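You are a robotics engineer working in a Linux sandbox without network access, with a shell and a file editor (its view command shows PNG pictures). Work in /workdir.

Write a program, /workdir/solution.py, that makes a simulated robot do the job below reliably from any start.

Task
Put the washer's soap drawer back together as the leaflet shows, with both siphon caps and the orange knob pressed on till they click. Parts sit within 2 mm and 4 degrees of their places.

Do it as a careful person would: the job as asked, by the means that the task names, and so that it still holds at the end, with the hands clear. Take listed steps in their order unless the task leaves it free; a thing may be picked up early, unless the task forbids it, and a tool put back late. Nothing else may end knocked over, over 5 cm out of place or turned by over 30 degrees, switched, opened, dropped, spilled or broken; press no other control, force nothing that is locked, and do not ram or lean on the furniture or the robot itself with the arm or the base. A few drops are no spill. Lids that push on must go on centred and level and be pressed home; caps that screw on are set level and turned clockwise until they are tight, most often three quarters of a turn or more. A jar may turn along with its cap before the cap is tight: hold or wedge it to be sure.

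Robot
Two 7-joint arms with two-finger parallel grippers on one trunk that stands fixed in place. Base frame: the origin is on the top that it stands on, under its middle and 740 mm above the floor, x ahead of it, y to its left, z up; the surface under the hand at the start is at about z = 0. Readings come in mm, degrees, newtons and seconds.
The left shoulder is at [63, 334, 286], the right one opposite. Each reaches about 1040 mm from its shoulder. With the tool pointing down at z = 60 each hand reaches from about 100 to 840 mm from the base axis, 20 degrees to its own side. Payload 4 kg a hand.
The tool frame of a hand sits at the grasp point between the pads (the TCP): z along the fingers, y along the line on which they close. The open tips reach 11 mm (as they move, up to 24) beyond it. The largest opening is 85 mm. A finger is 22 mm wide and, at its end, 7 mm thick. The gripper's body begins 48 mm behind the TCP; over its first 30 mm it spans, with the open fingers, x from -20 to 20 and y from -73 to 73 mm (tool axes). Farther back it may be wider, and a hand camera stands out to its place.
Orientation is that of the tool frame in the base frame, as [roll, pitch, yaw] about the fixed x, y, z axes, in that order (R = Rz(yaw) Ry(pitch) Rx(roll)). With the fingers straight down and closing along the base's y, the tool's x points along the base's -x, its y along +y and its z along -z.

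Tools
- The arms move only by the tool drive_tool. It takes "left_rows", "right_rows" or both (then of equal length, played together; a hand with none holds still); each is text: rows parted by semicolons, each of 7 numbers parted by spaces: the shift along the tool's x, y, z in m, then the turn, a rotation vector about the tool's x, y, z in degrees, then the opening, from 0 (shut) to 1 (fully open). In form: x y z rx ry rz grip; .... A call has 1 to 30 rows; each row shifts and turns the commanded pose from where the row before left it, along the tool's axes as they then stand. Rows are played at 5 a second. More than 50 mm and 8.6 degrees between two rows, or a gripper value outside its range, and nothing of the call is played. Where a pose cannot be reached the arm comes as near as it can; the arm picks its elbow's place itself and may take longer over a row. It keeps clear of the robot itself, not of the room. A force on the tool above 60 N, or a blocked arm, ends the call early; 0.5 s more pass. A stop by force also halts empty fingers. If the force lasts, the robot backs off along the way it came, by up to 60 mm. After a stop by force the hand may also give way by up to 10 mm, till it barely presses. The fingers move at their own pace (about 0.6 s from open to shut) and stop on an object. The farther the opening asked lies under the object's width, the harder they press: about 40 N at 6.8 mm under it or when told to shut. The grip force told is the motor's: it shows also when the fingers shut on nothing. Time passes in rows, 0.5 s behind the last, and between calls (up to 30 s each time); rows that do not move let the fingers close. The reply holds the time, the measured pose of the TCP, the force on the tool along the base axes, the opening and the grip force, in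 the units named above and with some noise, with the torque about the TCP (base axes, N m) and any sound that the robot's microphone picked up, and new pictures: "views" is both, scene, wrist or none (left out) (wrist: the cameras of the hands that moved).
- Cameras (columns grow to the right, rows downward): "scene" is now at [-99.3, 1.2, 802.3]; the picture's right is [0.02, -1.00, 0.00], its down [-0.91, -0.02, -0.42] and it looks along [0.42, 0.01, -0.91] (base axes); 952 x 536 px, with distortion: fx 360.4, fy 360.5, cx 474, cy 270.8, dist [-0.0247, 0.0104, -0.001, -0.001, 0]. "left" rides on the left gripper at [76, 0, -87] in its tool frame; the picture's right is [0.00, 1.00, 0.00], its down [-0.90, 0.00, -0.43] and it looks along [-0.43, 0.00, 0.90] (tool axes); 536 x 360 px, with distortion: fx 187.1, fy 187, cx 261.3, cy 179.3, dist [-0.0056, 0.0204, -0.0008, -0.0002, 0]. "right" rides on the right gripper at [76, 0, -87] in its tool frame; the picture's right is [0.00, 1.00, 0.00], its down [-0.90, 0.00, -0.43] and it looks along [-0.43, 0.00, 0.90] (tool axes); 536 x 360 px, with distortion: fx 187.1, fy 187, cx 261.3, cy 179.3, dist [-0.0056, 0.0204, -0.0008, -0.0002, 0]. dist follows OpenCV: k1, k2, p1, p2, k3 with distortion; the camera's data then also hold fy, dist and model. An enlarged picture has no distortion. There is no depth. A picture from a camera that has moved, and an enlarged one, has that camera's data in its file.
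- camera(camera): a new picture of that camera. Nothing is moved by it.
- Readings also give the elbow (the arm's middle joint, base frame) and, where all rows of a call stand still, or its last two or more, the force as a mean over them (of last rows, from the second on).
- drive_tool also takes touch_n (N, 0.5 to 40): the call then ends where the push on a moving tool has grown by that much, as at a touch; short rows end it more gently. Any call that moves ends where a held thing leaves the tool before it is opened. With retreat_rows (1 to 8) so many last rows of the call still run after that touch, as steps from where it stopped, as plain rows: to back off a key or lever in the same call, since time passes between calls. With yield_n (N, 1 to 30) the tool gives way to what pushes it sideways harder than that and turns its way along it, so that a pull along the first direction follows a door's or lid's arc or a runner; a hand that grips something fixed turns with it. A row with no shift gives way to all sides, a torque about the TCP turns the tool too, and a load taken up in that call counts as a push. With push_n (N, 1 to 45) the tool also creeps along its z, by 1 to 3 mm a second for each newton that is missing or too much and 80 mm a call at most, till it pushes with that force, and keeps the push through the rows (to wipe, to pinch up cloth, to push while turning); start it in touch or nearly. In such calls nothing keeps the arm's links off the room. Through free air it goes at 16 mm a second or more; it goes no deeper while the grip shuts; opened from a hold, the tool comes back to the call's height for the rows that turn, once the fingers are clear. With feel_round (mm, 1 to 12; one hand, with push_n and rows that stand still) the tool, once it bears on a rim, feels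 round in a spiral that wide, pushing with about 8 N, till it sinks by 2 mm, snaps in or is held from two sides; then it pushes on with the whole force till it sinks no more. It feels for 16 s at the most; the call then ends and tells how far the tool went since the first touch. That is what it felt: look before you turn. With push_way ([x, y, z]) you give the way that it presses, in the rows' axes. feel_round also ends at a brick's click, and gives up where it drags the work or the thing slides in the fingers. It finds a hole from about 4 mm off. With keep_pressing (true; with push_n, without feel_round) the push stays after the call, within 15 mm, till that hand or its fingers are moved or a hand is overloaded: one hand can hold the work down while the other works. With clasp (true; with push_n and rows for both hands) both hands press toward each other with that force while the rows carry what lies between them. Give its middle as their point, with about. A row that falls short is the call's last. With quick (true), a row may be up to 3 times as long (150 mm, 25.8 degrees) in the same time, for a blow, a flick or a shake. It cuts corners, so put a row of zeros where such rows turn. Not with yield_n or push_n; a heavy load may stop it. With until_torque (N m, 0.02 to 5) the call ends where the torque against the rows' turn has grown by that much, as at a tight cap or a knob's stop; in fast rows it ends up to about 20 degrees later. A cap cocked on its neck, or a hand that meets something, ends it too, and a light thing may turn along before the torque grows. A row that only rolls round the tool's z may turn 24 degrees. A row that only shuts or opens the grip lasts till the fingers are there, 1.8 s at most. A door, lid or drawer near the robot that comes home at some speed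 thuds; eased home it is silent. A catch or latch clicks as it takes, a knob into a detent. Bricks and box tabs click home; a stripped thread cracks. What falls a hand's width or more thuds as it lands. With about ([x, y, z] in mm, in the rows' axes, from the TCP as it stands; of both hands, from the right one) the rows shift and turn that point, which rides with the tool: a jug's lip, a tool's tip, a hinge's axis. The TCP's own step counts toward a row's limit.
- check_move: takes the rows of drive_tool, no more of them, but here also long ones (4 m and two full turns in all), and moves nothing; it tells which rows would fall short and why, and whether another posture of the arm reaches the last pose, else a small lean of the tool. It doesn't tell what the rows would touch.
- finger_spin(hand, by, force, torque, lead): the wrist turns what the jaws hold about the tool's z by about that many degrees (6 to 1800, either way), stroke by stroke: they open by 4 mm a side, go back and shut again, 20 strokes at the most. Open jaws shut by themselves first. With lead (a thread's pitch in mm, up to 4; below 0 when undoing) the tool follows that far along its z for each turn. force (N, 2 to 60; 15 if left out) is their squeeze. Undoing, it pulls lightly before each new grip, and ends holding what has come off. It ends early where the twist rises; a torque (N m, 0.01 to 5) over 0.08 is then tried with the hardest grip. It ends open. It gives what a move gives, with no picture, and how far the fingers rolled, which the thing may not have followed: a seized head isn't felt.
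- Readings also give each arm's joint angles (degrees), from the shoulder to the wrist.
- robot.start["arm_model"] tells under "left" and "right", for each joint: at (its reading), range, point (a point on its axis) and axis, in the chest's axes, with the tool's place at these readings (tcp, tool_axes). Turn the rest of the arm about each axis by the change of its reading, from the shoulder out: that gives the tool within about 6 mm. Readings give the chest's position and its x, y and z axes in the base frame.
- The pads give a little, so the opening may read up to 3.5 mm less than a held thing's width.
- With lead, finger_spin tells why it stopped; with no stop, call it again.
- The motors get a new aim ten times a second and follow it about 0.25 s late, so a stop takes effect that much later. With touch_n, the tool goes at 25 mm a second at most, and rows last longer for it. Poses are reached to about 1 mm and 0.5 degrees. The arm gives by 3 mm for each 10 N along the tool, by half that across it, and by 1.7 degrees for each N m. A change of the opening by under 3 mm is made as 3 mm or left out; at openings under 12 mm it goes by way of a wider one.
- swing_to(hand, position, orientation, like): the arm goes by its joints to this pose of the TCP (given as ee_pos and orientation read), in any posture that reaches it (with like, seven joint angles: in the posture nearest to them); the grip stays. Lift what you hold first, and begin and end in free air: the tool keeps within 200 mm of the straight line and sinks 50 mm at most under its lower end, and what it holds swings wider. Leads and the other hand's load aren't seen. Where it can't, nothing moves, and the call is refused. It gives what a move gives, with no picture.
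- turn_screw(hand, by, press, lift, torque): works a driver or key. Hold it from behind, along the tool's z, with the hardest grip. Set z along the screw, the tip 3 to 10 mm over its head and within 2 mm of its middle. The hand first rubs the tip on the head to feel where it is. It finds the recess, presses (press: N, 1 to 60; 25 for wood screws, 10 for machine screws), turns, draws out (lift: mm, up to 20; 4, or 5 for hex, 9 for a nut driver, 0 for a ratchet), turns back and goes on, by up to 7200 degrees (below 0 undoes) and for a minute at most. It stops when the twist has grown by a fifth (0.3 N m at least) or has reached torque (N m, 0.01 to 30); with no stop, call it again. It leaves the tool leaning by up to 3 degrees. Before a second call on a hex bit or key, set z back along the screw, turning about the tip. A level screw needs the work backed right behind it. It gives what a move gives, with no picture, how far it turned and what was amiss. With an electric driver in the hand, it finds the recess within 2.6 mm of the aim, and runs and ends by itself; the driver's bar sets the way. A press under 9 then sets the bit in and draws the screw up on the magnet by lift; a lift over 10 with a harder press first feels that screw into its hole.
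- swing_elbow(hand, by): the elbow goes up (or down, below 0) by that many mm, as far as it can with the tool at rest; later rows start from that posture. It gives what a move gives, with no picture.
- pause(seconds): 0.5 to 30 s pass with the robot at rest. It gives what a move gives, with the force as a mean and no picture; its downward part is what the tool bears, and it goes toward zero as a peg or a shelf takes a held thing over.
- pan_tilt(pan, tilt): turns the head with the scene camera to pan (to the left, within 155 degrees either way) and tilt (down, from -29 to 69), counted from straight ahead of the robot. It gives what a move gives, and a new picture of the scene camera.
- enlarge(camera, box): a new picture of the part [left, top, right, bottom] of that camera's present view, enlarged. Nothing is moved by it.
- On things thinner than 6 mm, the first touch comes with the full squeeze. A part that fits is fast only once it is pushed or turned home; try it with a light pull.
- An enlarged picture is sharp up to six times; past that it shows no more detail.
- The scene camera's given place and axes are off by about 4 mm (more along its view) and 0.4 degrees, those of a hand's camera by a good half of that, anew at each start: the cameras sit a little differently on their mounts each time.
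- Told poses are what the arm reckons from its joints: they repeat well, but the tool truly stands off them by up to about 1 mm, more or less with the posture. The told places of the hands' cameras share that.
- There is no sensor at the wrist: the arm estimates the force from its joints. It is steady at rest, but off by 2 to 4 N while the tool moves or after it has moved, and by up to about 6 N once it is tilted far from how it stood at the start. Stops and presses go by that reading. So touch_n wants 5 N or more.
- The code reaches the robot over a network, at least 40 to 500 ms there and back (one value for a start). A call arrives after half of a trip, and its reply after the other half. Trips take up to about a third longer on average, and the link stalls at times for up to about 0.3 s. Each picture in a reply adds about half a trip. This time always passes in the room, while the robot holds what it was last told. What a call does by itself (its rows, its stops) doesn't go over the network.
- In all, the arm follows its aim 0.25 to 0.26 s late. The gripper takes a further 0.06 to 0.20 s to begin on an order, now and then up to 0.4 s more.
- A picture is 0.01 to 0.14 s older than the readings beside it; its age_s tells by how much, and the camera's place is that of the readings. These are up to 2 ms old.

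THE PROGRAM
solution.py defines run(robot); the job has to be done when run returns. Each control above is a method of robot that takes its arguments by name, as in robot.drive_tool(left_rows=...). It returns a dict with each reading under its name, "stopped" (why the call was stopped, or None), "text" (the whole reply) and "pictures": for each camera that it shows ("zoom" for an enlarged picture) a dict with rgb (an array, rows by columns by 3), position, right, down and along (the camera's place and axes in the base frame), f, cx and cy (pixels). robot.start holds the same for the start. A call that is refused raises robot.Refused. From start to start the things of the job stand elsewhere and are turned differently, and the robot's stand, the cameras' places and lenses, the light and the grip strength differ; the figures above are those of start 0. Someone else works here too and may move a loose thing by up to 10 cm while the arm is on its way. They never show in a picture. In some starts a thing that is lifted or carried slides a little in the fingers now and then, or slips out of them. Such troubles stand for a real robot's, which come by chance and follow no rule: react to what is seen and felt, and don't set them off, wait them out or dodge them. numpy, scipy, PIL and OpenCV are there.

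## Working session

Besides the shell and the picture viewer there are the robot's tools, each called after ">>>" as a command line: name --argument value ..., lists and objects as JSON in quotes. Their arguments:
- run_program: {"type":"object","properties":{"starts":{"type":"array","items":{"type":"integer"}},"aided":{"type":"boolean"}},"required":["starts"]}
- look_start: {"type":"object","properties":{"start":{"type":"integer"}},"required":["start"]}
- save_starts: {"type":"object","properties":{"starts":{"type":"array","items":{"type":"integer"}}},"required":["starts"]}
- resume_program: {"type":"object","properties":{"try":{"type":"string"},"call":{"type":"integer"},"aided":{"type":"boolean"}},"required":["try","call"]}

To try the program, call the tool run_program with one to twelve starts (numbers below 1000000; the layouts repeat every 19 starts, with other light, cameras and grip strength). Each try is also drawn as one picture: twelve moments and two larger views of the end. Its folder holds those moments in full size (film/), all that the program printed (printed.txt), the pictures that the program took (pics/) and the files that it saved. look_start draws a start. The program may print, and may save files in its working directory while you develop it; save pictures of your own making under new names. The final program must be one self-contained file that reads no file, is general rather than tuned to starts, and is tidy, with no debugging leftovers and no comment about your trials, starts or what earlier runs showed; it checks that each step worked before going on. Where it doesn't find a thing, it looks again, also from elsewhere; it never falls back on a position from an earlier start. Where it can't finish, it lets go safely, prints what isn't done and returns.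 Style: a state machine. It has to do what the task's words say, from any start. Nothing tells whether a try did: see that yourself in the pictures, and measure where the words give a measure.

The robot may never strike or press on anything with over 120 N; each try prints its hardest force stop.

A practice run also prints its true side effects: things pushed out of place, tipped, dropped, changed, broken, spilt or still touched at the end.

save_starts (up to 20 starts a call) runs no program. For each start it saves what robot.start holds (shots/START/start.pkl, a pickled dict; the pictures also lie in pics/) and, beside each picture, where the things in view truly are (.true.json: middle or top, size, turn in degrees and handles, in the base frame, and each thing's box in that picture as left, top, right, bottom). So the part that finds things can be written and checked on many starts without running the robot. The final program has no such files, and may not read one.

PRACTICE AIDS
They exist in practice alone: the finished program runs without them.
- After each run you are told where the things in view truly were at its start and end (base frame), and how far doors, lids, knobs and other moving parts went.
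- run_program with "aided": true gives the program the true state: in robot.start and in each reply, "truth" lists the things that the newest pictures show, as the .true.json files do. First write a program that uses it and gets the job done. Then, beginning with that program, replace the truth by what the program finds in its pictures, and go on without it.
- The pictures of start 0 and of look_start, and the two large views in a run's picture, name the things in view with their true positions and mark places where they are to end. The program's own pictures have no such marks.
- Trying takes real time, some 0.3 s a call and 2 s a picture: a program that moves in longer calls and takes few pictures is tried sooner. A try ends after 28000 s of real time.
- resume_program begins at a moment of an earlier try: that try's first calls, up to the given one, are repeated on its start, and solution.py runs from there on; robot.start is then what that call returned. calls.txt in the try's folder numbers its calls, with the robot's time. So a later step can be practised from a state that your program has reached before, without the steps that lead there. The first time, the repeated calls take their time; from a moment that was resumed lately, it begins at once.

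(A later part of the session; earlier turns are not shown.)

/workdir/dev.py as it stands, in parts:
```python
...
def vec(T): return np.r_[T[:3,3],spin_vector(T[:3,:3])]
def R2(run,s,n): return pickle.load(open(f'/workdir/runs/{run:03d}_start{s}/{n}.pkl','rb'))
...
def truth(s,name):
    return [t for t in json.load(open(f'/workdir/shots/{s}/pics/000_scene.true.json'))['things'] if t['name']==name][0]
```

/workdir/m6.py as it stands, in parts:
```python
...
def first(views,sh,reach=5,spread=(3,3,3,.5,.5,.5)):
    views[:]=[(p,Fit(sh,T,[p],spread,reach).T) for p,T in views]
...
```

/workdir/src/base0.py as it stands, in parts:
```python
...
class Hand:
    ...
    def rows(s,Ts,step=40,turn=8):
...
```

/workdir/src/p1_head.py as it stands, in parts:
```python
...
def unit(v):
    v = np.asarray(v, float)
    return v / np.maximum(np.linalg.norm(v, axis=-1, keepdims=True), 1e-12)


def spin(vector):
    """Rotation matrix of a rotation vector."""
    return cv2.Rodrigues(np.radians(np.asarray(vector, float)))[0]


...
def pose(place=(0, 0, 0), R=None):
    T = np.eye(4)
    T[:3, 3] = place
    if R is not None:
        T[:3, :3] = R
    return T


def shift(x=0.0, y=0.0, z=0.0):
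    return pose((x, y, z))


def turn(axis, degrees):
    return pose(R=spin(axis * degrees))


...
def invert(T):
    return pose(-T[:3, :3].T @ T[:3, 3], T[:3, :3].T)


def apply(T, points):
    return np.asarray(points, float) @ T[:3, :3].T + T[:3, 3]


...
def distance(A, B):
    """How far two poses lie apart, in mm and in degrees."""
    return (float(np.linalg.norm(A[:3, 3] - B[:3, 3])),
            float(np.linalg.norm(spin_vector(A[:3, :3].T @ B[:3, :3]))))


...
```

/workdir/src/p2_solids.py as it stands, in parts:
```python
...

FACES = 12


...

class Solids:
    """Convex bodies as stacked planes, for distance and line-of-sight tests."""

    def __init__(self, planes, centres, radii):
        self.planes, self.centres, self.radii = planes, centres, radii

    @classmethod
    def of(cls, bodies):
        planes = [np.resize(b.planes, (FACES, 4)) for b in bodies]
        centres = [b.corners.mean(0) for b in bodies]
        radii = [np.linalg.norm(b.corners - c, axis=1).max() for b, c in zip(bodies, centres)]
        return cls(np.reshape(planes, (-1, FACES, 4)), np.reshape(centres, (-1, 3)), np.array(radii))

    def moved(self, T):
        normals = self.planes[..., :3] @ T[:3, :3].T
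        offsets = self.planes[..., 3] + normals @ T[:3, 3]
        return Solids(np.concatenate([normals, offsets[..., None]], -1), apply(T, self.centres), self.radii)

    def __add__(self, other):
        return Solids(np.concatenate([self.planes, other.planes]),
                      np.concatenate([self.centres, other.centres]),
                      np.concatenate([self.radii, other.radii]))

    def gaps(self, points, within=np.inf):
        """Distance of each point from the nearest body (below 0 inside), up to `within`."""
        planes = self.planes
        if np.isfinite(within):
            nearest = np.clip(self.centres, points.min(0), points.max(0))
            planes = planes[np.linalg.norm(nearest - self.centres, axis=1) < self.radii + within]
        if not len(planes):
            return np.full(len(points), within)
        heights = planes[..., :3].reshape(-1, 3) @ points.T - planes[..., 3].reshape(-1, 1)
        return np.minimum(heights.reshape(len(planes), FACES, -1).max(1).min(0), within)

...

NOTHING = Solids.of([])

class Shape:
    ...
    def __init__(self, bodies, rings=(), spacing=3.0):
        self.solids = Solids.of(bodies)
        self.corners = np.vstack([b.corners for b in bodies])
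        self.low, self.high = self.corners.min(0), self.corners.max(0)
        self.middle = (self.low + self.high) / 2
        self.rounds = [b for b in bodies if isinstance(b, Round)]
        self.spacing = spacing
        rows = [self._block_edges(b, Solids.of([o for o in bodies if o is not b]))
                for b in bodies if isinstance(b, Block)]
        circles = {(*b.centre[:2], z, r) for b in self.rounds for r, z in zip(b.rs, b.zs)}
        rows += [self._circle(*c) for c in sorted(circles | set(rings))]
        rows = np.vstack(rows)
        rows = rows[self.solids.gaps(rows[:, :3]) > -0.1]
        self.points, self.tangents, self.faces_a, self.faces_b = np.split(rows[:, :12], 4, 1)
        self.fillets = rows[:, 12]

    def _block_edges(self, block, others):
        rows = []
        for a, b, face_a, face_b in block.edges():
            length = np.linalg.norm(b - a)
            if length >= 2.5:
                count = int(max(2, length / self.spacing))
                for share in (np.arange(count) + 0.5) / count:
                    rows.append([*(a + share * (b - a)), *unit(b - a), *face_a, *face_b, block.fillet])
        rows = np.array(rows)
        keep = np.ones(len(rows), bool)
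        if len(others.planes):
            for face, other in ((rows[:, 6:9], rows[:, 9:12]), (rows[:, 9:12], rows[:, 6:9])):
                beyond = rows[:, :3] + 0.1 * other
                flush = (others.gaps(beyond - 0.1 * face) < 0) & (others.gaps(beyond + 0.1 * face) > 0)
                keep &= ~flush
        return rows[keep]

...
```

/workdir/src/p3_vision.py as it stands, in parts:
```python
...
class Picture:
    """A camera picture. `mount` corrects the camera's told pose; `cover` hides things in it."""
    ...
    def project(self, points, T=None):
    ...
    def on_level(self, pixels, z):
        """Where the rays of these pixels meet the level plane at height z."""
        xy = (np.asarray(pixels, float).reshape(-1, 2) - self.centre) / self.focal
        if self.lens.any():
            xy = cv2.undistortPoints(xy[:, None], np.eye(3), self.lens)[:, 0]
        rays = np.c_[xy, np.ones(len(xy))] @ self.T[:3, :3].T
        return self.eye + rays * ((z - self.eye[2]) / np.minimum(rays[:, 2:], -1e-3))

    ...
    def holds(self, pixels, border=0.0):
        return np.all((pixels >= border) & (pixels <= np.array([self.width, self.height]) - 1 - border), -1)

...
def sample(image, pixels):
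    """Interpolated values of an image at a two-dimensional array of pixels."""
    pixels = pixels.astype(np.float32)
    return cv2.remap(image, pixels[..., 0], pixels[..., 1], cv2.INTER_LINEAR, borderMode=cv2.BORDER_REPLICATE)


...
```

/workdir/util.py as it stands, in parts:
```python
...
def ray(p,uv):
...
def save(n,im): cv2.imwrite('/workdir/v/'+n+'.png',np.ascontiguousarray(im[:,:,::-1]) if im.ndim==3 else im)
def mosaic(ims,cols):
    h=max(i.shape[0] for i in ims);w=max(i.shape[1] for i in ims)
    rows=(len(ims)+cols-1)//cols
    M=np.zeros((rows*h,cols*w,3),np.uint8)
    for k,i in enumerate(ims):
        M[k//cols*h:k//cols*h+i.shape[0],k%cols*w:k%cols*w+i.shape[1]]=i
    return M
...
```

```bash
cd /workdir; cat > src/p5_parts.py <<'EOF'


# ----------------------------------------------------- parts and their grips

def tip_reach(opening):
    """How far the fingertips stand beyond the TCP at this opening."""
    return float(np.interp(opening, (20, 35, 50, 70, 85), (24, 23.3, 21.5, 16.5, 11)))


class Grip:
    """A way to hold a part: `T` is the tool's pose in the part's frame.

    A `placing` grip leaves the part free to go into its place.
    """

    def __init__(self, T, width, cost, placing):
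        self.T, self.width, self.cost, self.placing = T, width, cost, placing
        self.opening = min(width + 12, 85)


def pinch(tips, inward, closing, width, cost=0.0, placing=False, leans=(0,)):
    """The grips whose fingertips reach `tips`, with the camera on either side."""
    grips = []
    for lean, side in itertools.product(leans, SIDES):
        z = spin(closing * lean) @ inward
        y = closing * side
        place = np.array(tips) - inward * 11 * abs(np.sin(np.radians(lean))) - z * tip_reach(width)
        grips.append(Grip(pose(place, np.stack([np.cross(y, z), y, z], 1)), width, cost + abs(lean) / 30, placing))
    return grips


def thimble_grips(shape, depth, low):
    """From the top; from the foot; and from the side, with the pads' middle at `low`."""
    width, height = 2 * shape.high[0], shape.high[2]
    grips = []
    for angle in range(0, 180, 30):
        closing = spin(Z * angle) @ Y
        grips += pinch((0, 0, height - depth), -Z, closing, width, placing=True)
        grips += pinch((0, 0, depth), Z, closing, width, 1)
    for roll in (0, -25, 25):
        R = spin(Z * roll)
        grips += pinch(R @ (8, 0, low), R @ X, R @ Y, width, abs(roll) / 20, leans=(0, -15, 15, -30, 30))
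    return grips


def flat_grips(normal, tips, closing, width, cost):
    """Across a plate that lies on either face; `tips` is mirrored in its middle plane."""
    return [g for s in SIDES
            for g in pinch(tips + (s - 1) * (tips @ normal) * normal, -s * normal, closing, width, cost, leans=(0, -15, 15))]


def long_grips():
    grips = [g for x in (0, -12, -24) for g in pinch((x, 0, 34), -Z, Y, 4, abs(x) / 40, True, (0, -15, 15))]
    grips += flat_grips(Y, np.array([SLOT_X, 2.3, 22]), X, 11, 1.0)
    return grips + [g for x in (-48, 52) for g in flat_grips(Y, np.array([x, -3.0, 25.5]), Z, 51, 1.5)]


def cross_grips(depth):
    grips = [g for y in (0, -20, 20) for g in pinch((0, y, 35 if y else depth), -Z, X, 4, abs(y) / 10, True, (0, -15, 15))]
    return grips + flat_grips(X, np.array([-1.5, 0, 16]), Y, 78, 1.0)


def cover_grips():
    return (pinch((20, 0, 11), -Z, Y, 14, 0, True, (0, -15, 15))
            + [g for s in SIDES for g in pinch((-24, 35.7 * s, 12), Z, Y, 12.5, 1)])


def front_grips():
    grips = [g for y in (0, -25, 25) for g in pinch((0, y, 58), -Z, X, 14, abs(y) / 25, True, (0, -15, 15))]
    return grips + [g for y in (-25, 25) for g in flat_grips(X, np.array([-5.0, y, 36]), Z, 72, 1.0)]


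class Part:
    """A loose part: its look, its place in the tub's frame and what is known of it.

    `entry` is the height of its foot where it first meets its guides.
    """

    def __init__(self, name, colour, shape, seat, entry, grips, rests):
        self.name, self.colour, self.shape, self.grips = name, colour, shape, grips
        self.seat, self.entry = shift(*seat), entry
        self.rests = [np.eye(4)] + rests
        self.round = bool(shape.rounds)
        self.T = None
        self.placed = False

    def solids(self):
        return NOTHING if self.T is None else self.shape.solids.moved(self.T)


def leaflet_parts():
    """The parts in the order of the leaflet's steps."""
    on_x, on_y = [turn(Y, 90), turn(Y, -90)], [turn(X, 90), turn(X, -90)]
    cap_grips, knob_grips = thimble_grips(CAP, 15, 8), thimble_grips(KNOB, 10, 0)
    return [Part("yellow siphon cap", "yellow", CAP, (*YELLOW_POST, 16), 45, cap_grips, on_x[:1]),
            Part("blue siphon cap", "blue", CAP, (*BLUE_POST, 16), 45, cap_grips, on_x[:1]),
            Part("orange knob", "orange", KNOB, (*KNOB_POST, 48), 60, knob_grips, on_x[:1]),
            Part("long divider", "grey", LONG, (0, 0, TUB_FLOOR), TUB_RIM, long_grips(), on_y[:1]),
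            Part("green gate", "green", GATE, (SLOT_X, 42, TUB_FLOOR), TUB_RIM, cross_grips(46), on_x[:1]),
            Part("short divider", "white", SHORT, (SLOT_X, -42, TUB_FLOOR), TUB_RIM, cross_grips(35), on_x[:1]),
            Part("softener cover", "blue", COVER, (-40, -42, 58), TUB_RIM, cover_grips(), [turn(Y, 168)]),
            Part("drawer front", "white", FRONT, (-124.3, 0, TUB_FLOOR), TUB_RIM, front_grips(), on_x)]
EOF
cat > src/p6_search.py <<'EOF'


# ---------------------------------------------------------- finding things

def ramp(value, start, end):
    return np.clip((value - start) / (end - start), 0, 1)


def colour_map(picture, colour, white):
    """How much each pixel looks like a colour, from 0 to 1; `white` is the tub's colour."""
    rgb = picture.blurred(0.7) / np.float32(white)
    hue, saturation, value = cv2.split(cv2.cvtColor(rgb, cv2.COLOR_RGB2HSV))
    bands = {"blue": (195, 235, 0.3), "yellow": (45, 66, 0.42), "orange": (10, 38, 0.58),
             "green": (90, 146, 0.36), "mat": (135, 195, 0.13)}
    if colour in bands:
        low, high, least = bands[colour]
        return (ramp(np.minimum(hue - low, high - hue), -3, 3) * ramp(saturation, least - 0.04, least + 0.04)
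                * ramp(value, 0.06, 0.14))
    red, green, blue = cv2.split(rgb / np.maximum(value, 0.01)[..., None])
    warmest = np.clip(0.10 + 0.4 * (1 - value), 0.10, 0.24) if colour == "white" else 0.12
    return (ramp(red - blue, warmest + 0.03, warmest - 0.03) * ramp(green - red, 0.2, 0.12)
            * ramp(saturation, 0.34, 0.26) * ramp(value, 0.14, 0.24))


def paint(picture, solids, size=None, gain=1.0, origin=0.0):
    """The pixels that these solids cover, in the picture or in a scaled cut of it."""
    mask = np.zeros(size or (picture.height, picture.width), np.uint8)
    ahead = (solids.corners - picture.eye) @ picture.T[:3, 2] > 20
    for pixels, seen in zip((picture.project(solids.corners) - origin) * gain, ahead):
        if seen.sum() > 2:
            cv2.fillConvexPoly(mask, cv2.convexHull(np.rint(pixels[seen] * 8).astype(np.int32)), 1, shift=3)
    return mask


def grown(mask, pixels):
    return cv2.dilate(mask, cv2.getStructuringElement(cv2.MORPH_ELLIPSE, (2 * pixels + 1,) * 2))


def find_board(picture):
    """The tub's rough pose from the board's green mat, or None."""
    step = 4.0
    x, y = np.meshgrid(np.arange(0, 760, step), np.arange(-640, 640, step), indexing="ij")
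    pixels = picture.project(np.stack([x, y, np.full_like(x, BOARD_TOP)], -1))
    white = np.percentile(picture.rgb.reshape(-1, 3), 97, axis=0)
    mat = (sample(colour_map(picture, "mat", white), pixels) > 0.5) & picture.holds(pixels)
    labels, count = ndimage.label(ndimage.binary_opening(mat, iterations=2))
    sizes = np.bincount(labels.ravel(), minlength=3)[1:]
    patches = np.isin(labels, 1 + np.flatnonzero(sizes * step ** 2 > 4000))
    if not patches.any():
        return None
    centre, sides, angle = cv2.minAreaRect(np.c_[x[patches], y[patches]].astype(np.float32))
    if abs(max(sides) - 711) > 50 or abs(min(sides) - 271) > 50:
        return None
    yaw = (angle + (90 if sides[0] > sides[1] else 0) + 90) % 180 - 90
    return shift(*centre) @ turn(Z, yaw) @ shift(10)


class Search:
    """Looks for the outline of a part among the patches of its colour in one picture.

    `unsure` marks pixels that tell nothing, and `settle` sets a pose down on
    whatever lies under it. `found` lists the best poses, best first.
    """

    def __init__(self, picture, part, likeness, unsure, settle):
        self.picture, self.part, self.settle = picture, part, settle
        self.field = np.where(unsure, 0, 2 * likeness - 1).astype(np.float32)
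        self.length = float(np.linalg.norm(part.shape.high - part.shape.low))
        guesses = [guess for pixel, box in self._patches() for guess in self._match(pixel, box)]
        self.found = []
        for score, T in sorted(guesses, key=lambda g: -g[0]):
            if score > 0.25 and len(self.found) < 6 and not any(self._alike(T, other) for other in self.found):
                self.found.append(T)

    def _alike(self, A, B):
        middle = self.part.shape.middle
        return np.linalg.norm(apply(A, middle) - apply(B, middle)) < 6 and distance(A, B)[1] < 20

    def _patches(self):
        mask = cv2.morphologyEx((self.field > 0).astype(np.uint8), cv2.MORPH_OPEN, np.ones((2, 2), np.uint8))
        _, _, stats, centres = cv2.connectedComponentsWithStats(mask)
        sides = np.sort(self.part.shape.high - self.part.shape.low)
        for index in 1 + np.argsort(-stats[1:, 4])[:5]:
            scale = self.picture.scale(self.picture.on_level(centres[index], 20)[0])
            if stats[index, 4] > 0.2 * sides[0] * sides[2] * scale ** 2:
                yield centres[index], stats[index, :4]

    def _placed(self, turned, pixel):
        """The part, turned so, with its middle on this pixel's ray."""
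        middle, height = apply(turned, self.part.shape.middle), 20
        for _ in range(2):
            T = self.settle(self.part.shape, shift(*(self.picture.on_level(pixel, height)[0] - middle)) @ turned)
            height = apply(T, self.part.shape.middle)[2]
        return T

    def _template(self, T, gain):
        """Weights that favour the colour inside the outline and none just outside it."""
        solids = self.part.shape.solids.moved(T)
        pixels = self.picture.project(solids.corners.reshape(-1, 3))
        origin = pixels.min(0) - 4 / gain
        width, height = np.minimum((pixels.max(0) - origin) * gain + 5, 300).astype(int)
        inside = paint(self.picture, solids, (height, width), gain, origin)
        ring = grown(inside, 3) - inside
        return (0.5 * inside / max(inside.sum(), 1) - 0.5 * ring / max(ring.sum(), 1)).astype(np.float32), origin

    def _cut(self, origin, size, gain):
        blurred = cv2.GaussianBlur(self.field, (0, 0), max(0.4 / gain, 0.3))
        return cv2.warpAffine(blurred, np.c_[np.eye(2), -origin] * gain, tuple(int(s) for s in size))

    def _gain(self, point):
        """The scale at which the part is about 90 pixels long, or 45 if it is small."""
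        return (45 if self.part.round else 90) / (self.length * self.picture.scale(point))

    def _match(self, pixel, box):
        gain = self._gain(self.picture.on_level(pixel, 20)[0])
        origin = box[:2] - 70 / gain
        cut = self._cut(origin, box[2:] * gain + 140, gain)
        for rest in self.part.rests:
            upright_round = self.part.round and rest[2, 2] > 0.9
            for yaw in (0,) if upright_round else np.arange(0, 180, 15) if self.part.round else np.arange(0, 360, 7.5):
                turned = turn(Z, yaw) @ rest
                template, corner = self._template(self._placed(turned, pixel), gain)
                if np.all(np.array(template.shape) <= cut.shape):
                    _, score, _, at = cv2.minMaxLoc(cv2.matchTemplate(cut, template, cv2.TM_CCORR))
                    yield score, self._placed(turned, pixel + origin + np.array(at) / gain - corner)

    def agreement(self, T):
        """How well the part's outline at this pose agrees with its colour, up to 1."""
        gain = 1.5 * self._gain(apply(T, self.part.shape.middle))
        template, origin = self._template(T, gain)
        return float(np.sum(template * self._cut(origin, template.shape[::-1], gain)))
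EOF
python3 - <<'EOF'
s=open('/workdir/src/p2_solids.py').read()
a=s.index('class Solids:');b=s.index('    def gaps(self')
s=s[:a]+'''class Solids:
    """Convex bodies as stacked planes and corners, for distance and line-of-sight tests."""

    def __init__(self, planes, corners):
        self.planes, self.corners = planes, corners
        self.low, self.high = corners.min(1), corners.max(1)

    @classmethod
    def of(cls, bodies):
        return cls(np.reshape([np.resize(b.planes, (FACES, 4)) for b in bodies], (-1, FACES, 4)),
                   np.reshape([np.resize(b.corners, (CORNERS, 3)) for b in bodies], (-1, CORNERS, 3)))

    def moved(self, T):
        normals = self.planes[..., :3] @ T[:3, :3].T
        offsets = self.planes[..., 3] + normals @ T[:3, 3]
        return Solids(np.concatenate([normals, offsets[..., None]], -1), apply(T, self.corners))

    def __add__(self, other):
        return Solids(np.concatenate([self.planes, other.planes]), np.concatenate([self.corners, other.corners]))

'''+s[b:]
a=s.index('    def gaps(self');b=s.index('NOTHING = ')
s=s[:a]+'''    def gaps(self, points, within=100.0):
        """Distance of each point from the nearest body (below 0 inside), up to `within`."""
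        gaps = np.full(len(points), float(within))
        if not len(points):
            return gaps
        near = np.all((self.low - within < points.max(0)) & (self.high + within > points.min(0)), 1)
        for planes, low, high in zip(self.planes[near], self.low[near], self.high[near]):
            boxed = np.linalg.norm(points - np.clip(points, low, high), axis=1)
            close = np.flatnonzero(boxed < gaps.clip(1e-9))
            heights = (points[close] @ planes[:, :3].T - planes[:, 3]).max(1)
            gaps[close] = np.minimum(gaps[close], np.where(boxed[close] > 0, np.maximum(heights, boxed[close]), heights))
        return gaps

    def hide(self, points, eye, margin=-0.15):
        """Which points are hidden from the eye by the bodies, grown by `margin`."""
        hidden = np.zeros(len(points), bool)
        if not len(self.planes) or not len(points):
            return hidden
        sights = eye - points
        rays, centres = unit(sights), (self.low + self.high) / 2
        radii = np.linalg.norm(self.high - centres, axis=1) + 1.5 * abs(margin)
        offside = np.sum((centres - eye) ** 2, 1)[:, None] - ((centres - eye) @ rays.T) ** 2
        for planes, passing in zip(self.planes, offside < radii[:, None] ** 2):
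            close = np.flatnonzero(passing & ~hidden)
            rate = sights[close] @ planes[:, :3].T
            share = (planes[:, 3] + margin - points[close] @ planes[:, :3].T) / np.where(rate == 0, 1e-9, rate)
            enter, leave = np.where(rate < 0, share, 0).max(1), np.where(rate >= 0, share, 1).min(1)
            hidden[close] = np.minimum(leave, 1) > np.maximum(enter, 0)
        return hidden


'''+s[b:]
s=s.replace("FACES = 12\n","FACES, CORNERS = 12, 20\n")
s=s.replace("rows = rows[self.solids.gaps(rows[:, :3]) > -0.1]","rows = rows[self.solids.gaps(rows[:, :3], 1) > -0.1]")
s=s.replace("others.gaps(beyond - 0.1 * face) < 0) & (others.gaps(beyond + 0.1 * face) > 0)","others.gaps(beyond - 0.1 * face, 1) < 0) & (others.gaps(beyond + 0.1 * face, 1) > 0)")
open('/workdir/src/p2_solids.py','w').write(s)
EOF
cat > m11.py <<'EOF'
from dev import *
ims=[]
for s in (0,10,14,17):
    p=Picture(R2(7,s,'s'));T=find_board(p)
    c=np.array(truth(s,'green work board')['centre']);T0=shift(c[0]+10,c[1],0)
    p=Picture(R2(7,s,'s_all'))
    t=time.time();f=Fit(STATION,T,[p],(10,10,6,.4,.4,2),20)
    print(s,vec(invert(T0)@T),vec(invert(T0)@f.T),f.support,time.time()-t)
    T=f.T
    pts=apply(T,[(x,y,12) for x in(-40,0,40) for y in(-15,0,15,30)])
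    white=np.percentile(sample(p.blurred(2.0),p.project(pts)[None])[0],75,axis=0)
    m=lambda c:colour_map(p,c,white)[...,None]
    im=m('blue')*(0,0,255)+m('yellow')*(255,255,0)+m('orange')*(255,120,0)+m('green')*(0,255,0)+m('white')*(130,130,130)+m('grey')*(120,120,120)+m('mat')*(0,40,30)
    ims+=[p.rgb[60:460],np.clip(im,0,255).astype(np.uint8)[60:460]]
save('a',mosaic(ims,2))
EOF
python3 m11.py
```

```text
0 [-7.3   0.75  0.    0.    0.    0.36] [-4.14  3.4  -3.68 -0.12  0.3   0.29] 0.803451778839942 0.12546777725219727
10 [-2.  4.  0.  0.  0.  0.] [ 1.87  3.1  -4.95  0.34  0.2  -0.15] 0.797342270477894 0.12472915649414062
14 [ 2. -2.  0.  0.  0.  0.] [ 5.16 -1.19 -3.01 -0.25  0.03  0.09] 0.8232809033091746 0.1211855411529541
17 [ 5.8  -7.91  0.    0.    0.    0.63] [ 4.94 -3.82  2.69 -0.38 -0.09  0.23] 0.7901792343506503 0.1217048168182373
```

View /workdir/v/a.png

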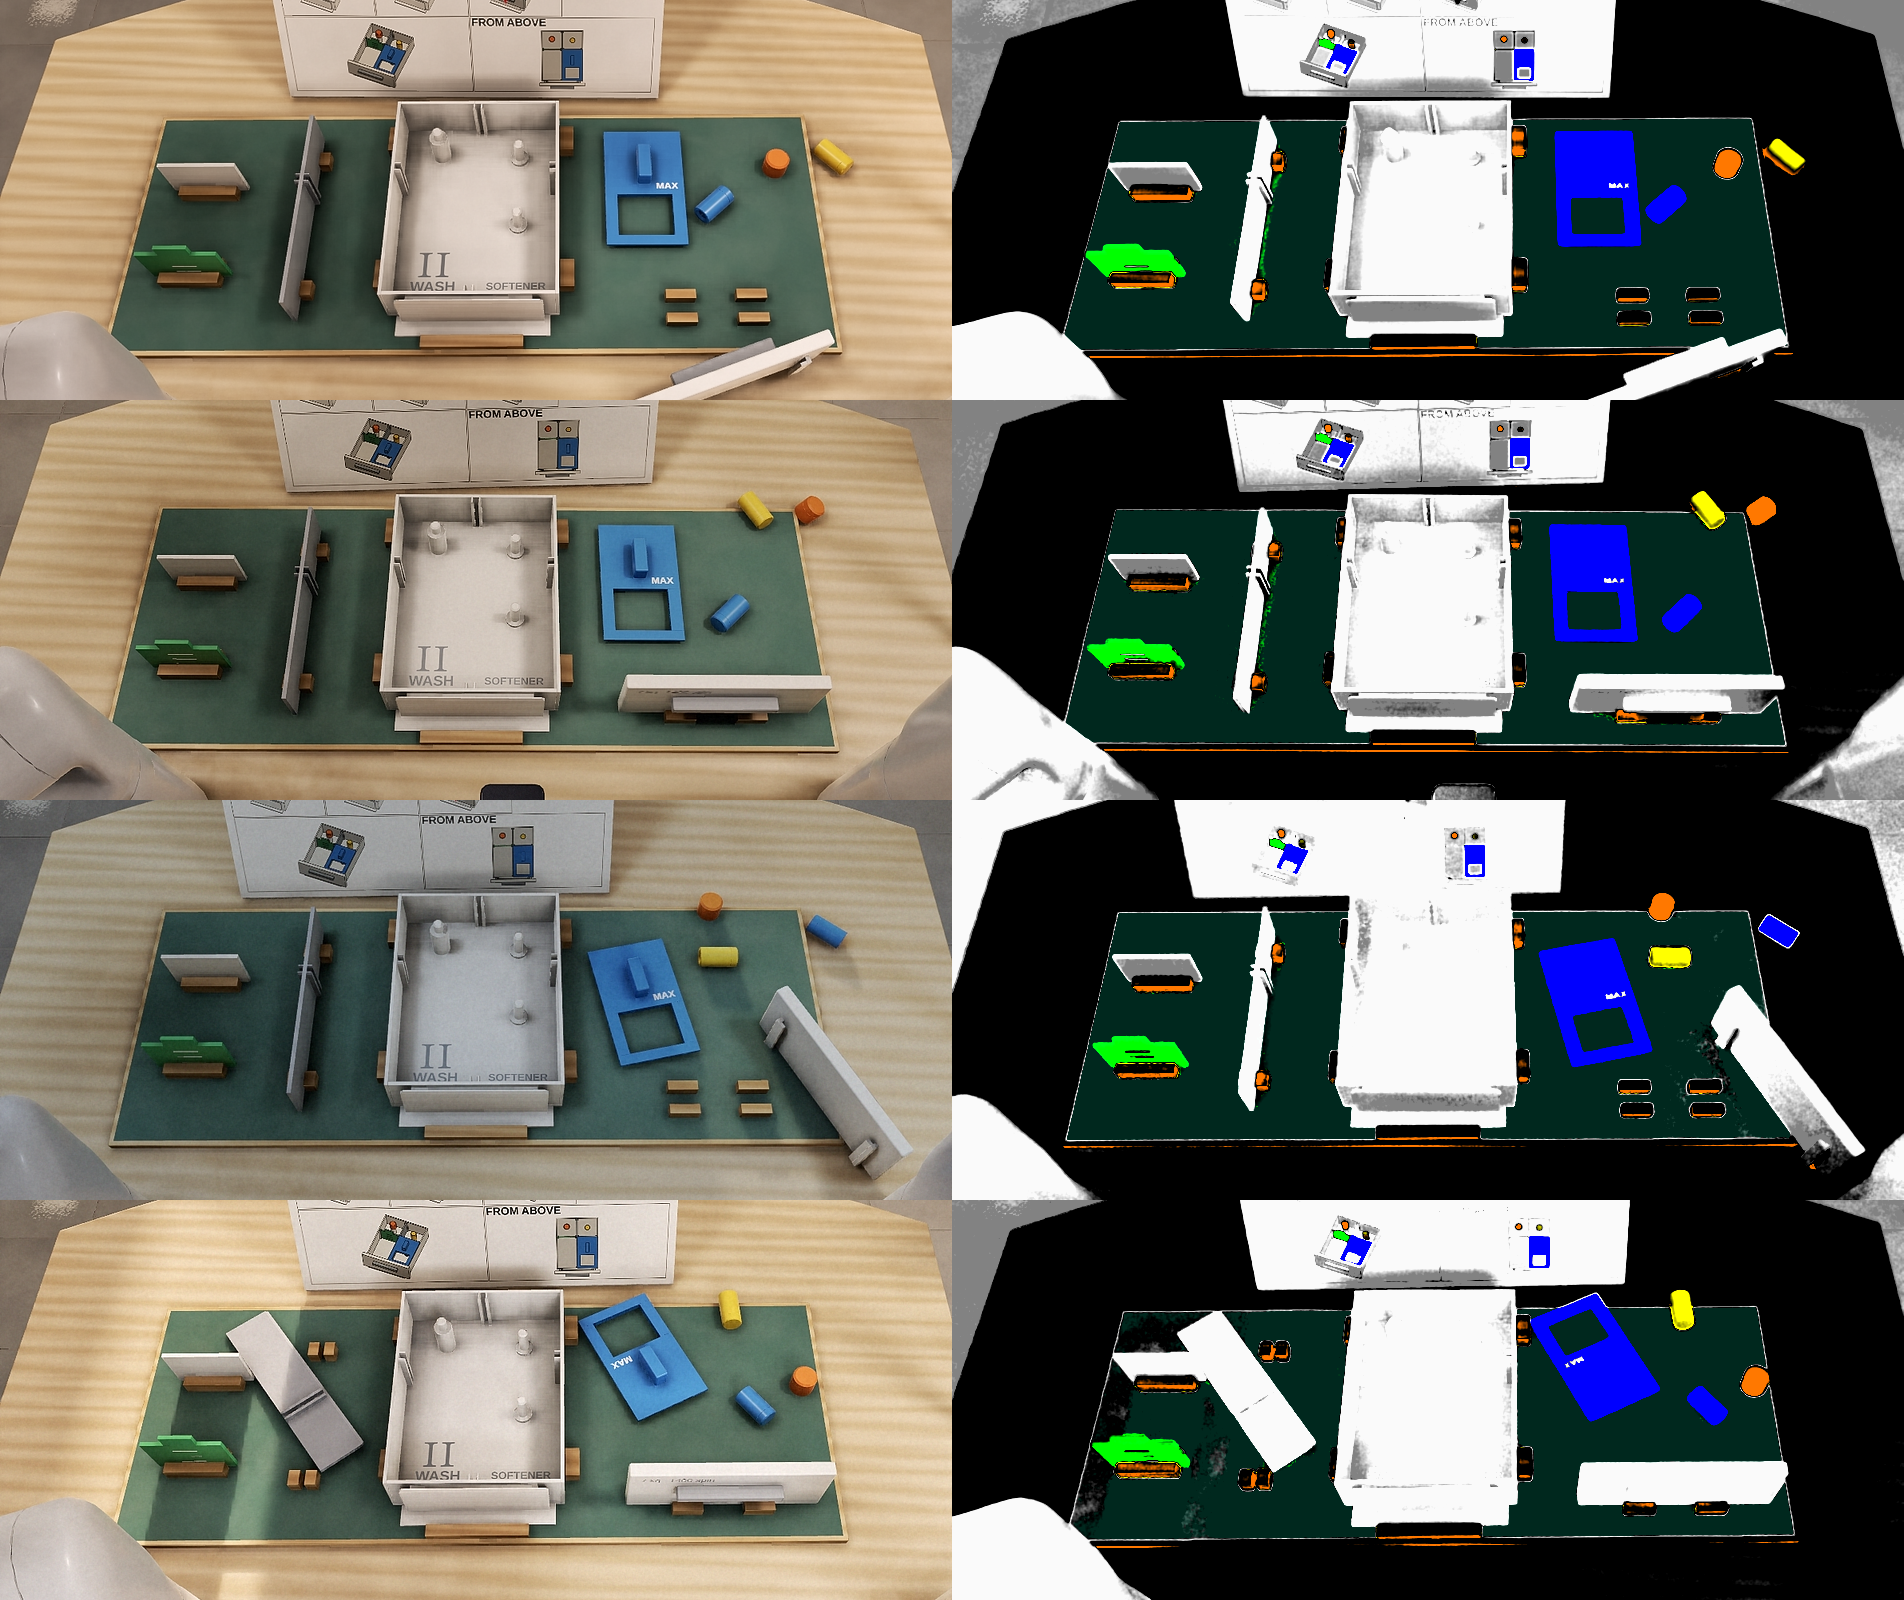

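```bash
cd /workdir; head -75 runs/006_start1/printed.txt | cut -c1-220; grep -n -A22 "touch0" runs/006_start1/printed.txt | cut -c1-260 | head -40
```

```text
like [-19.43   7.21   0.    94.54   0.    78.25  19.43]
 left t 7.2 p [400.3 450.3 330. ] rpy [180.    0.1   0.1] q [-15.8   7.2   4.4  94.5  -0.5  78.4  20.2] psi -0.4 E [110.0, 350.0, 703.3] F [ 0.7 -1.1 -0.2] w 85.1
like [ 20.91   7.67   0.    94.     0.    78.33 -20.91]
 right t 16.3 p [ 400.4 -200.   330.1] rpy [180.    0.1   0.2] q [ 18.7   7.8  -2.2  93.7   0.2  78.5 -20.8] psi 1.6 E [116.0, -317.0, 702.9] F [2.8 0.5 0.6] w 85.1
first 18.9 [ 0.3 -0.7  0.5] [-0.1 -0.2 -0.4] [1.4 0.2 0.2]
pause 20.0 [ 0.4 -0.6  0.5] [-0.1 -0.2 -0.3] [1.4 0.4 0.2]
pause 21.1 [ 0.4 -0.6  0.5] [-0.1 -0.2 -0.3] [1.6 0.3 0.2]
again 21.9 [ 0.4  0.4 -0.5] [-0.1 -0.2  0.2] [ 1.4 -1.7  0.7]
again 23.4 [-0.1 -0.2 -0.5] [0.3 0.3 0.2] [ 1.3 -0.8  2. ]
again 24.2 [-0.6  0.6  0.2] [-0.2  0.3 -0.4] [ 1.8 -0.1  1.8]
again 25.0 [ 0.7  0.2 -0.2] [-0.1 -0.5  0.1] [ 1.9 -0.1  1.7]
again 25.8 [-0.3 -0.1 -0.2] [0.3 0.  0.1] [ 0.7 -0.3  2.5]
x+.3 26.6 [-0.4  0.  -0.2] [0.3 0.  0.1] [ 0.6 -0.3  2.3]
x+.3 27.4 [-0.4  0.  -0.2] [0.3 0.  0.1] [ 0.6 -0.3  2.4]
x+.3 28.3 [0.7 0.  0.1] [0.3 0.  0.1] [ 1.7 -0.7  1.5]
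x+.3 29.1 [0.6 0.1 0. ] [0.3 0.  0.1] [ 1.8 -0.5  1.5]
x+.3 29.9 [0.6 0.1 0.1] [0.3 0.  0.1] [ 1.6 -0.6  1.5]
x+.3 30.7 [0.6 0.1 0. ] [0.3 0.  0.1] [ 1.7 -0.6  1.6]
y+.3 31.4 [ 1.8 -1.   0. ] [0.3 0.  0.1] [ 1.1 -0.3  2. ]
y+.3 32.3 [ 1.7 -0.9  0. ] [0.3 0.  0.1] [ 1.3 -0.2  2. ]
y+.3 33.1 [ 1.7 -0.9  0. ] [0.3 0.  0.1] [ 1.3 -0.2  1.9]
y+.3 33.9 [ 1.7 -0.9  0. ] [0.3 0.  0.1] [ 1.1 -0.2  2. ]
y+.3 34.6 [ 1.7 -1.9 -0.3] [0.3 0.  0.1] [0.7 0.2 1.3]
y+.3 35.6 [ 1.7 -1.8 -0.3] [0.3 0.  0.1] [0.7 0.  1.3]
rz+.15 36.4 [ 1.7 -1.8 -0.3] [0.3 0.  0.1] [0.7 0.3 1.4]
rz+.15 37.2 [ 0.7 -1.8 -0.2] [ 0.3 -0.  -0.4] [ 0.4 -1.4  0.8]
rz+.15 38.0 [ 0.8 -1.8 -0.1] [ 0.3 -0.  -0.4] [ 0.6 -1.6  0.9]
rz+.15 38.8 [ 0.8 -1.8 -0.2] [ 0.3 -0.  -0.4] [ 0.5 -1.4  0.8]
rz+.15 39.6 [ 0.8 -1.8 -0.2] [ 0.3 -0.  -0.9] [ 0.5 -1.9  0.5]
rz+.15 40.4 [ 0.8 -1.8 -0.2] [ 0.3 -0.  -0.9] [ 0.6 -1.9  0.6]
again 41.2 [ 0.8 -0.5 -0.2] [0. 0. 0.] [ 1.  -0.4  2. ]
again 42.0 [-0.1  0.5  1. ] [ 0.   0.  -0.1] [ 2.8 -0.2  1.9]
again 42.9 [ 0.  -0.5 -0.2] [ 0.   0.  -0.1] [ 2.  -1.1  1.2]
again 43.7 [-0.1  0.6  0. ] [ 0.   0.  -0.1] [ 1.6 -1.   0.8]
z 10 45.3 [ -0.4   0.1 -10.3] [ 0.   0.  -0.1] [ 1.6 -0.6  2.8]
z 10 46.9 [ -0.3   0.5 -20.4] [ 0.   0.  -0.1] [ 1.7 -0.7  2. ]
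z 10 48.4 [ -0.2   0.  -30.1] [ 0.   0.  -0.1] [ 2.8 -0.4  2.5]
z 10 50.1 [ -0.1   0.3 -39.9] [ 0.   0.  -0.1] [2.  0.3 3.7]
 left t 57.0 p [328.7  76.1 384.1] rpy [179.9  47.6  90. ] q [  1.2  -3.2  -3.7 114.3 -50.7  72.4 -77.1] psi -0.7 E [35.9, 336.0, 706.0] F [ 2.2  1.6 -0.8] w 85.1
 right t 57.9 p [329.2 -79.8 199.5] rpy [-179.8    0.2   89.9] q [ 21.7  17.8 -26.8 109.1   9.7  55.6  37.1] psi 10.2 E [180.0, -289.0, 686.9] F [ 1.5 -0.3  2. ] w 85.1
 right t 59.2 p [329.2 -79.7 199.4] rpy [-179.8    0.2   89.9] q [ 21.7  17.9 -26.8 109.1   9.7  55.6  37.1] psi 10.3 E [180.0, -289.0, 686.9] F [ 1.6 -0.3  1.9] w 39.7
 right t 60.4 p [329.2 -79.7 199.4] rpy [-179.8    0.2   89.9] q [ 21.7  17.9 -26.8 109.1   9.7  55.6  37. ] psi 10.3 E [180.0, -289.0, 686.9] F [ 1.6 -0.2  1.9] w 19.5
 right t 61.8 p [329.2 -79.7 199.3] rpy [-179.8    0.2   89.9] q [ 21.7  17.9 -26.8 109.1   9.7  55.5  37. ] psi 10.3 E [180.0, -289.0, 686.9] F [ 1.6 -0.1  1.9] w 0.0
 right t 66.3 p [330.7 -80.  201. ] rpy [-179.9    0.1    0. ] q [ 35.4  15.7  -8.7 109.6   2.7  54.8 -45.4] psi 3.9 E [154.9, -269.0, 690.8] F [1.2 0.2 0.8] w 84.8
 right t 68.0 p [330.7 -80.  201. ] rpy [-179.9    0.1    0. ] q [ 35.4  15.7  -8.7 109.6   2.7  54.8 -45.4] psi 3.9 E [154.9, -269.0, 690.8] F [ 1.4 -0.1  0.7] w 40.3
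 right t 69.3 p [330.6 -80.  200.9] rpy [-179.9    0.1    0. ] q [ 35.4  15.7  -8.7 109.6   2.7  54.8 -45.4] psi 3.9 E [154.9, -269.0, 690.8] F [1.3 0.  0.8] w 20.3
 right t 71.0 p [330.6 -80.1 200.9] rpy [-179.9    0.1    0. ] q [ 35.4  15.7  -8.7 109.6   2.7  54.8 -45.4] psi 3.9 E [154.9, -269.0, 690.8] F [1.3 0.1 0.8] w 0.0
STOP stopped in row 8 (right hand): the force on the tool changed by as much as was asked; the commanded pose now lies on the row's line, as far along as the tool got
touch0 right t 79.7 p [ 420.  -259.8   32.7] rpy [179.7   0.1   0. ] q [  8.8  35.2  -3.1 121.3   5.1  23.8 -16. ] psi 3.0 E [300.1, -297.7, 630.0] F [ 1.9 -1.2  1.7] w 0.0
time_s: 79.7
left_ee_pos: [401.1, 380.3, 330.8]
left_orientation: [-180.0, -0.1, -0.2]
left_force: [0.4, -1.0, -0.3]
left_torque: [0.24, 0.13, -0.1]
left_width: 85.1
left_gripper_force: 0.1
left_joint angles: [-8.0, 5.0, 0.7, 96.9, -0.1, 78.1, 8.9]
left_elbow: [96.1, 340.0, 705.2]
right_ee_pos: [420.0, -259.8, 32.7]
right_orientation: [179.7, 0.1, 0.0]
right_force: [1.9, -1.2, 1.7]
right_torque: [0.09, 0.19, -0.01]
right_width: 0.0
right_gripper_force: 26.6
right_joint angles: [8.8, 35.2, -3.1, 121.3, 5.1, 23.8, -16.0]
right_elbow: [300.1, -297.7, 630.0]
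right joints allow a turn about the tool's z of: [230.0, -250.0]
chest position: [0.0, 0.1, 286.0]
chest axes: [[1.0, 0.0, 0.0], [0.0, 1.0, 0.0], [0.0, 0.0, 1.0]]
head pan, tilt: [3.7, 61.1]
stopped in row 8 (right hand): the force on the tool changed by as much as was asked; the commanded pose now lies on the row's line, as far along as the tool got
STOP stopped in row 9 (right hand): the force on the tool changed by as much as was asked; the commanded pose now lies on the row's line, as far along as the tool got
touch20 right t 84.1 p [ 420.  -260.3   33. ] rpy [-179.8    0.1   -0.1] q [  8.   35.1  -3.6 121.3   4.8  23.7 -15.4] psi 3.2 E [300.0, -302.0, 630.0] F [ 1.8 -0.4  2.2] w 20.0
STOP stopped in row 10 (right hand): the force on the tool changed by as much as was asked; the commanded pose now lies on the row's line, as far along as the tool got
touch50 right t 88.7 p [ 420.5 -259.3   30. ] rpy [179.7   0.    0. ] q [  9.   35.6  -2.9 121.3   5.   23.3 -16. ] psi 2.9 E [302.0, -297.0, 628.0] F [ 1.6 -1.1  2.4] w 49.9
49:touch0 right t 79.7 p [ 420.  -259.8   32.7] rpy [179.7   0.1   0. ] q [  8.8  35.2  -3.1 121.3   5.1  23.8 -16. ] psi 3.0 E [300.1, -297.7, 630.0] F [ 1.9 -1.2  1.7] w 0.0
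50-time_s: 79.7
51-left_ee_pos: [401.1, 380.3, 330.8]
52-left_orientation: [-180.0, -0.1, -0.2]
53-left_force: [0.4, -1.0, -0.3]
54-left_torque: [0.24, 0.13, -0.1]
55-left_width: 85.1
56-left_gripper_force: 0.1
57-left_joint angles: [-8.0, 5.0, 0.7, 96.9, -0.1, 78.1, 8.9]
58-left_elbow: [96.1, 340.0, 705.2]
59-right_ee_pos: [420.0, -259.8, 32.7]
60-right_orientation: [179.7, 0.1, 0.0]
61-right_force: [1.9, -1.2, 1.7]
62-right_torque: [0.09, 0.19, -0.01]
63-right_width: 0.0
64-right_gripper_force: 26.6
65-right_joint angles: [8.8, 35.2, -3.1, 121.3, 5.1, 23.8, -16.0]
66-right_elbow: [300.1, -297.7, 630.0]
67-right joints allow a turn about the tool's z of: [230.0, -250.0]
68-chest position: [0.0, 0.1, 286.0]
69-chest axes: [[1.0, 0.0, 0.0], [0.0, 1.0, 0.0], [0.0, 0.0, 1.0]]
70-head pan, tilt: [3.7, 61.1]
71-stopped in row 8 (right hand): the force on the tool changed by as much as was asked; the commanded pose now lies on the row's line, as far along as the tool got
```

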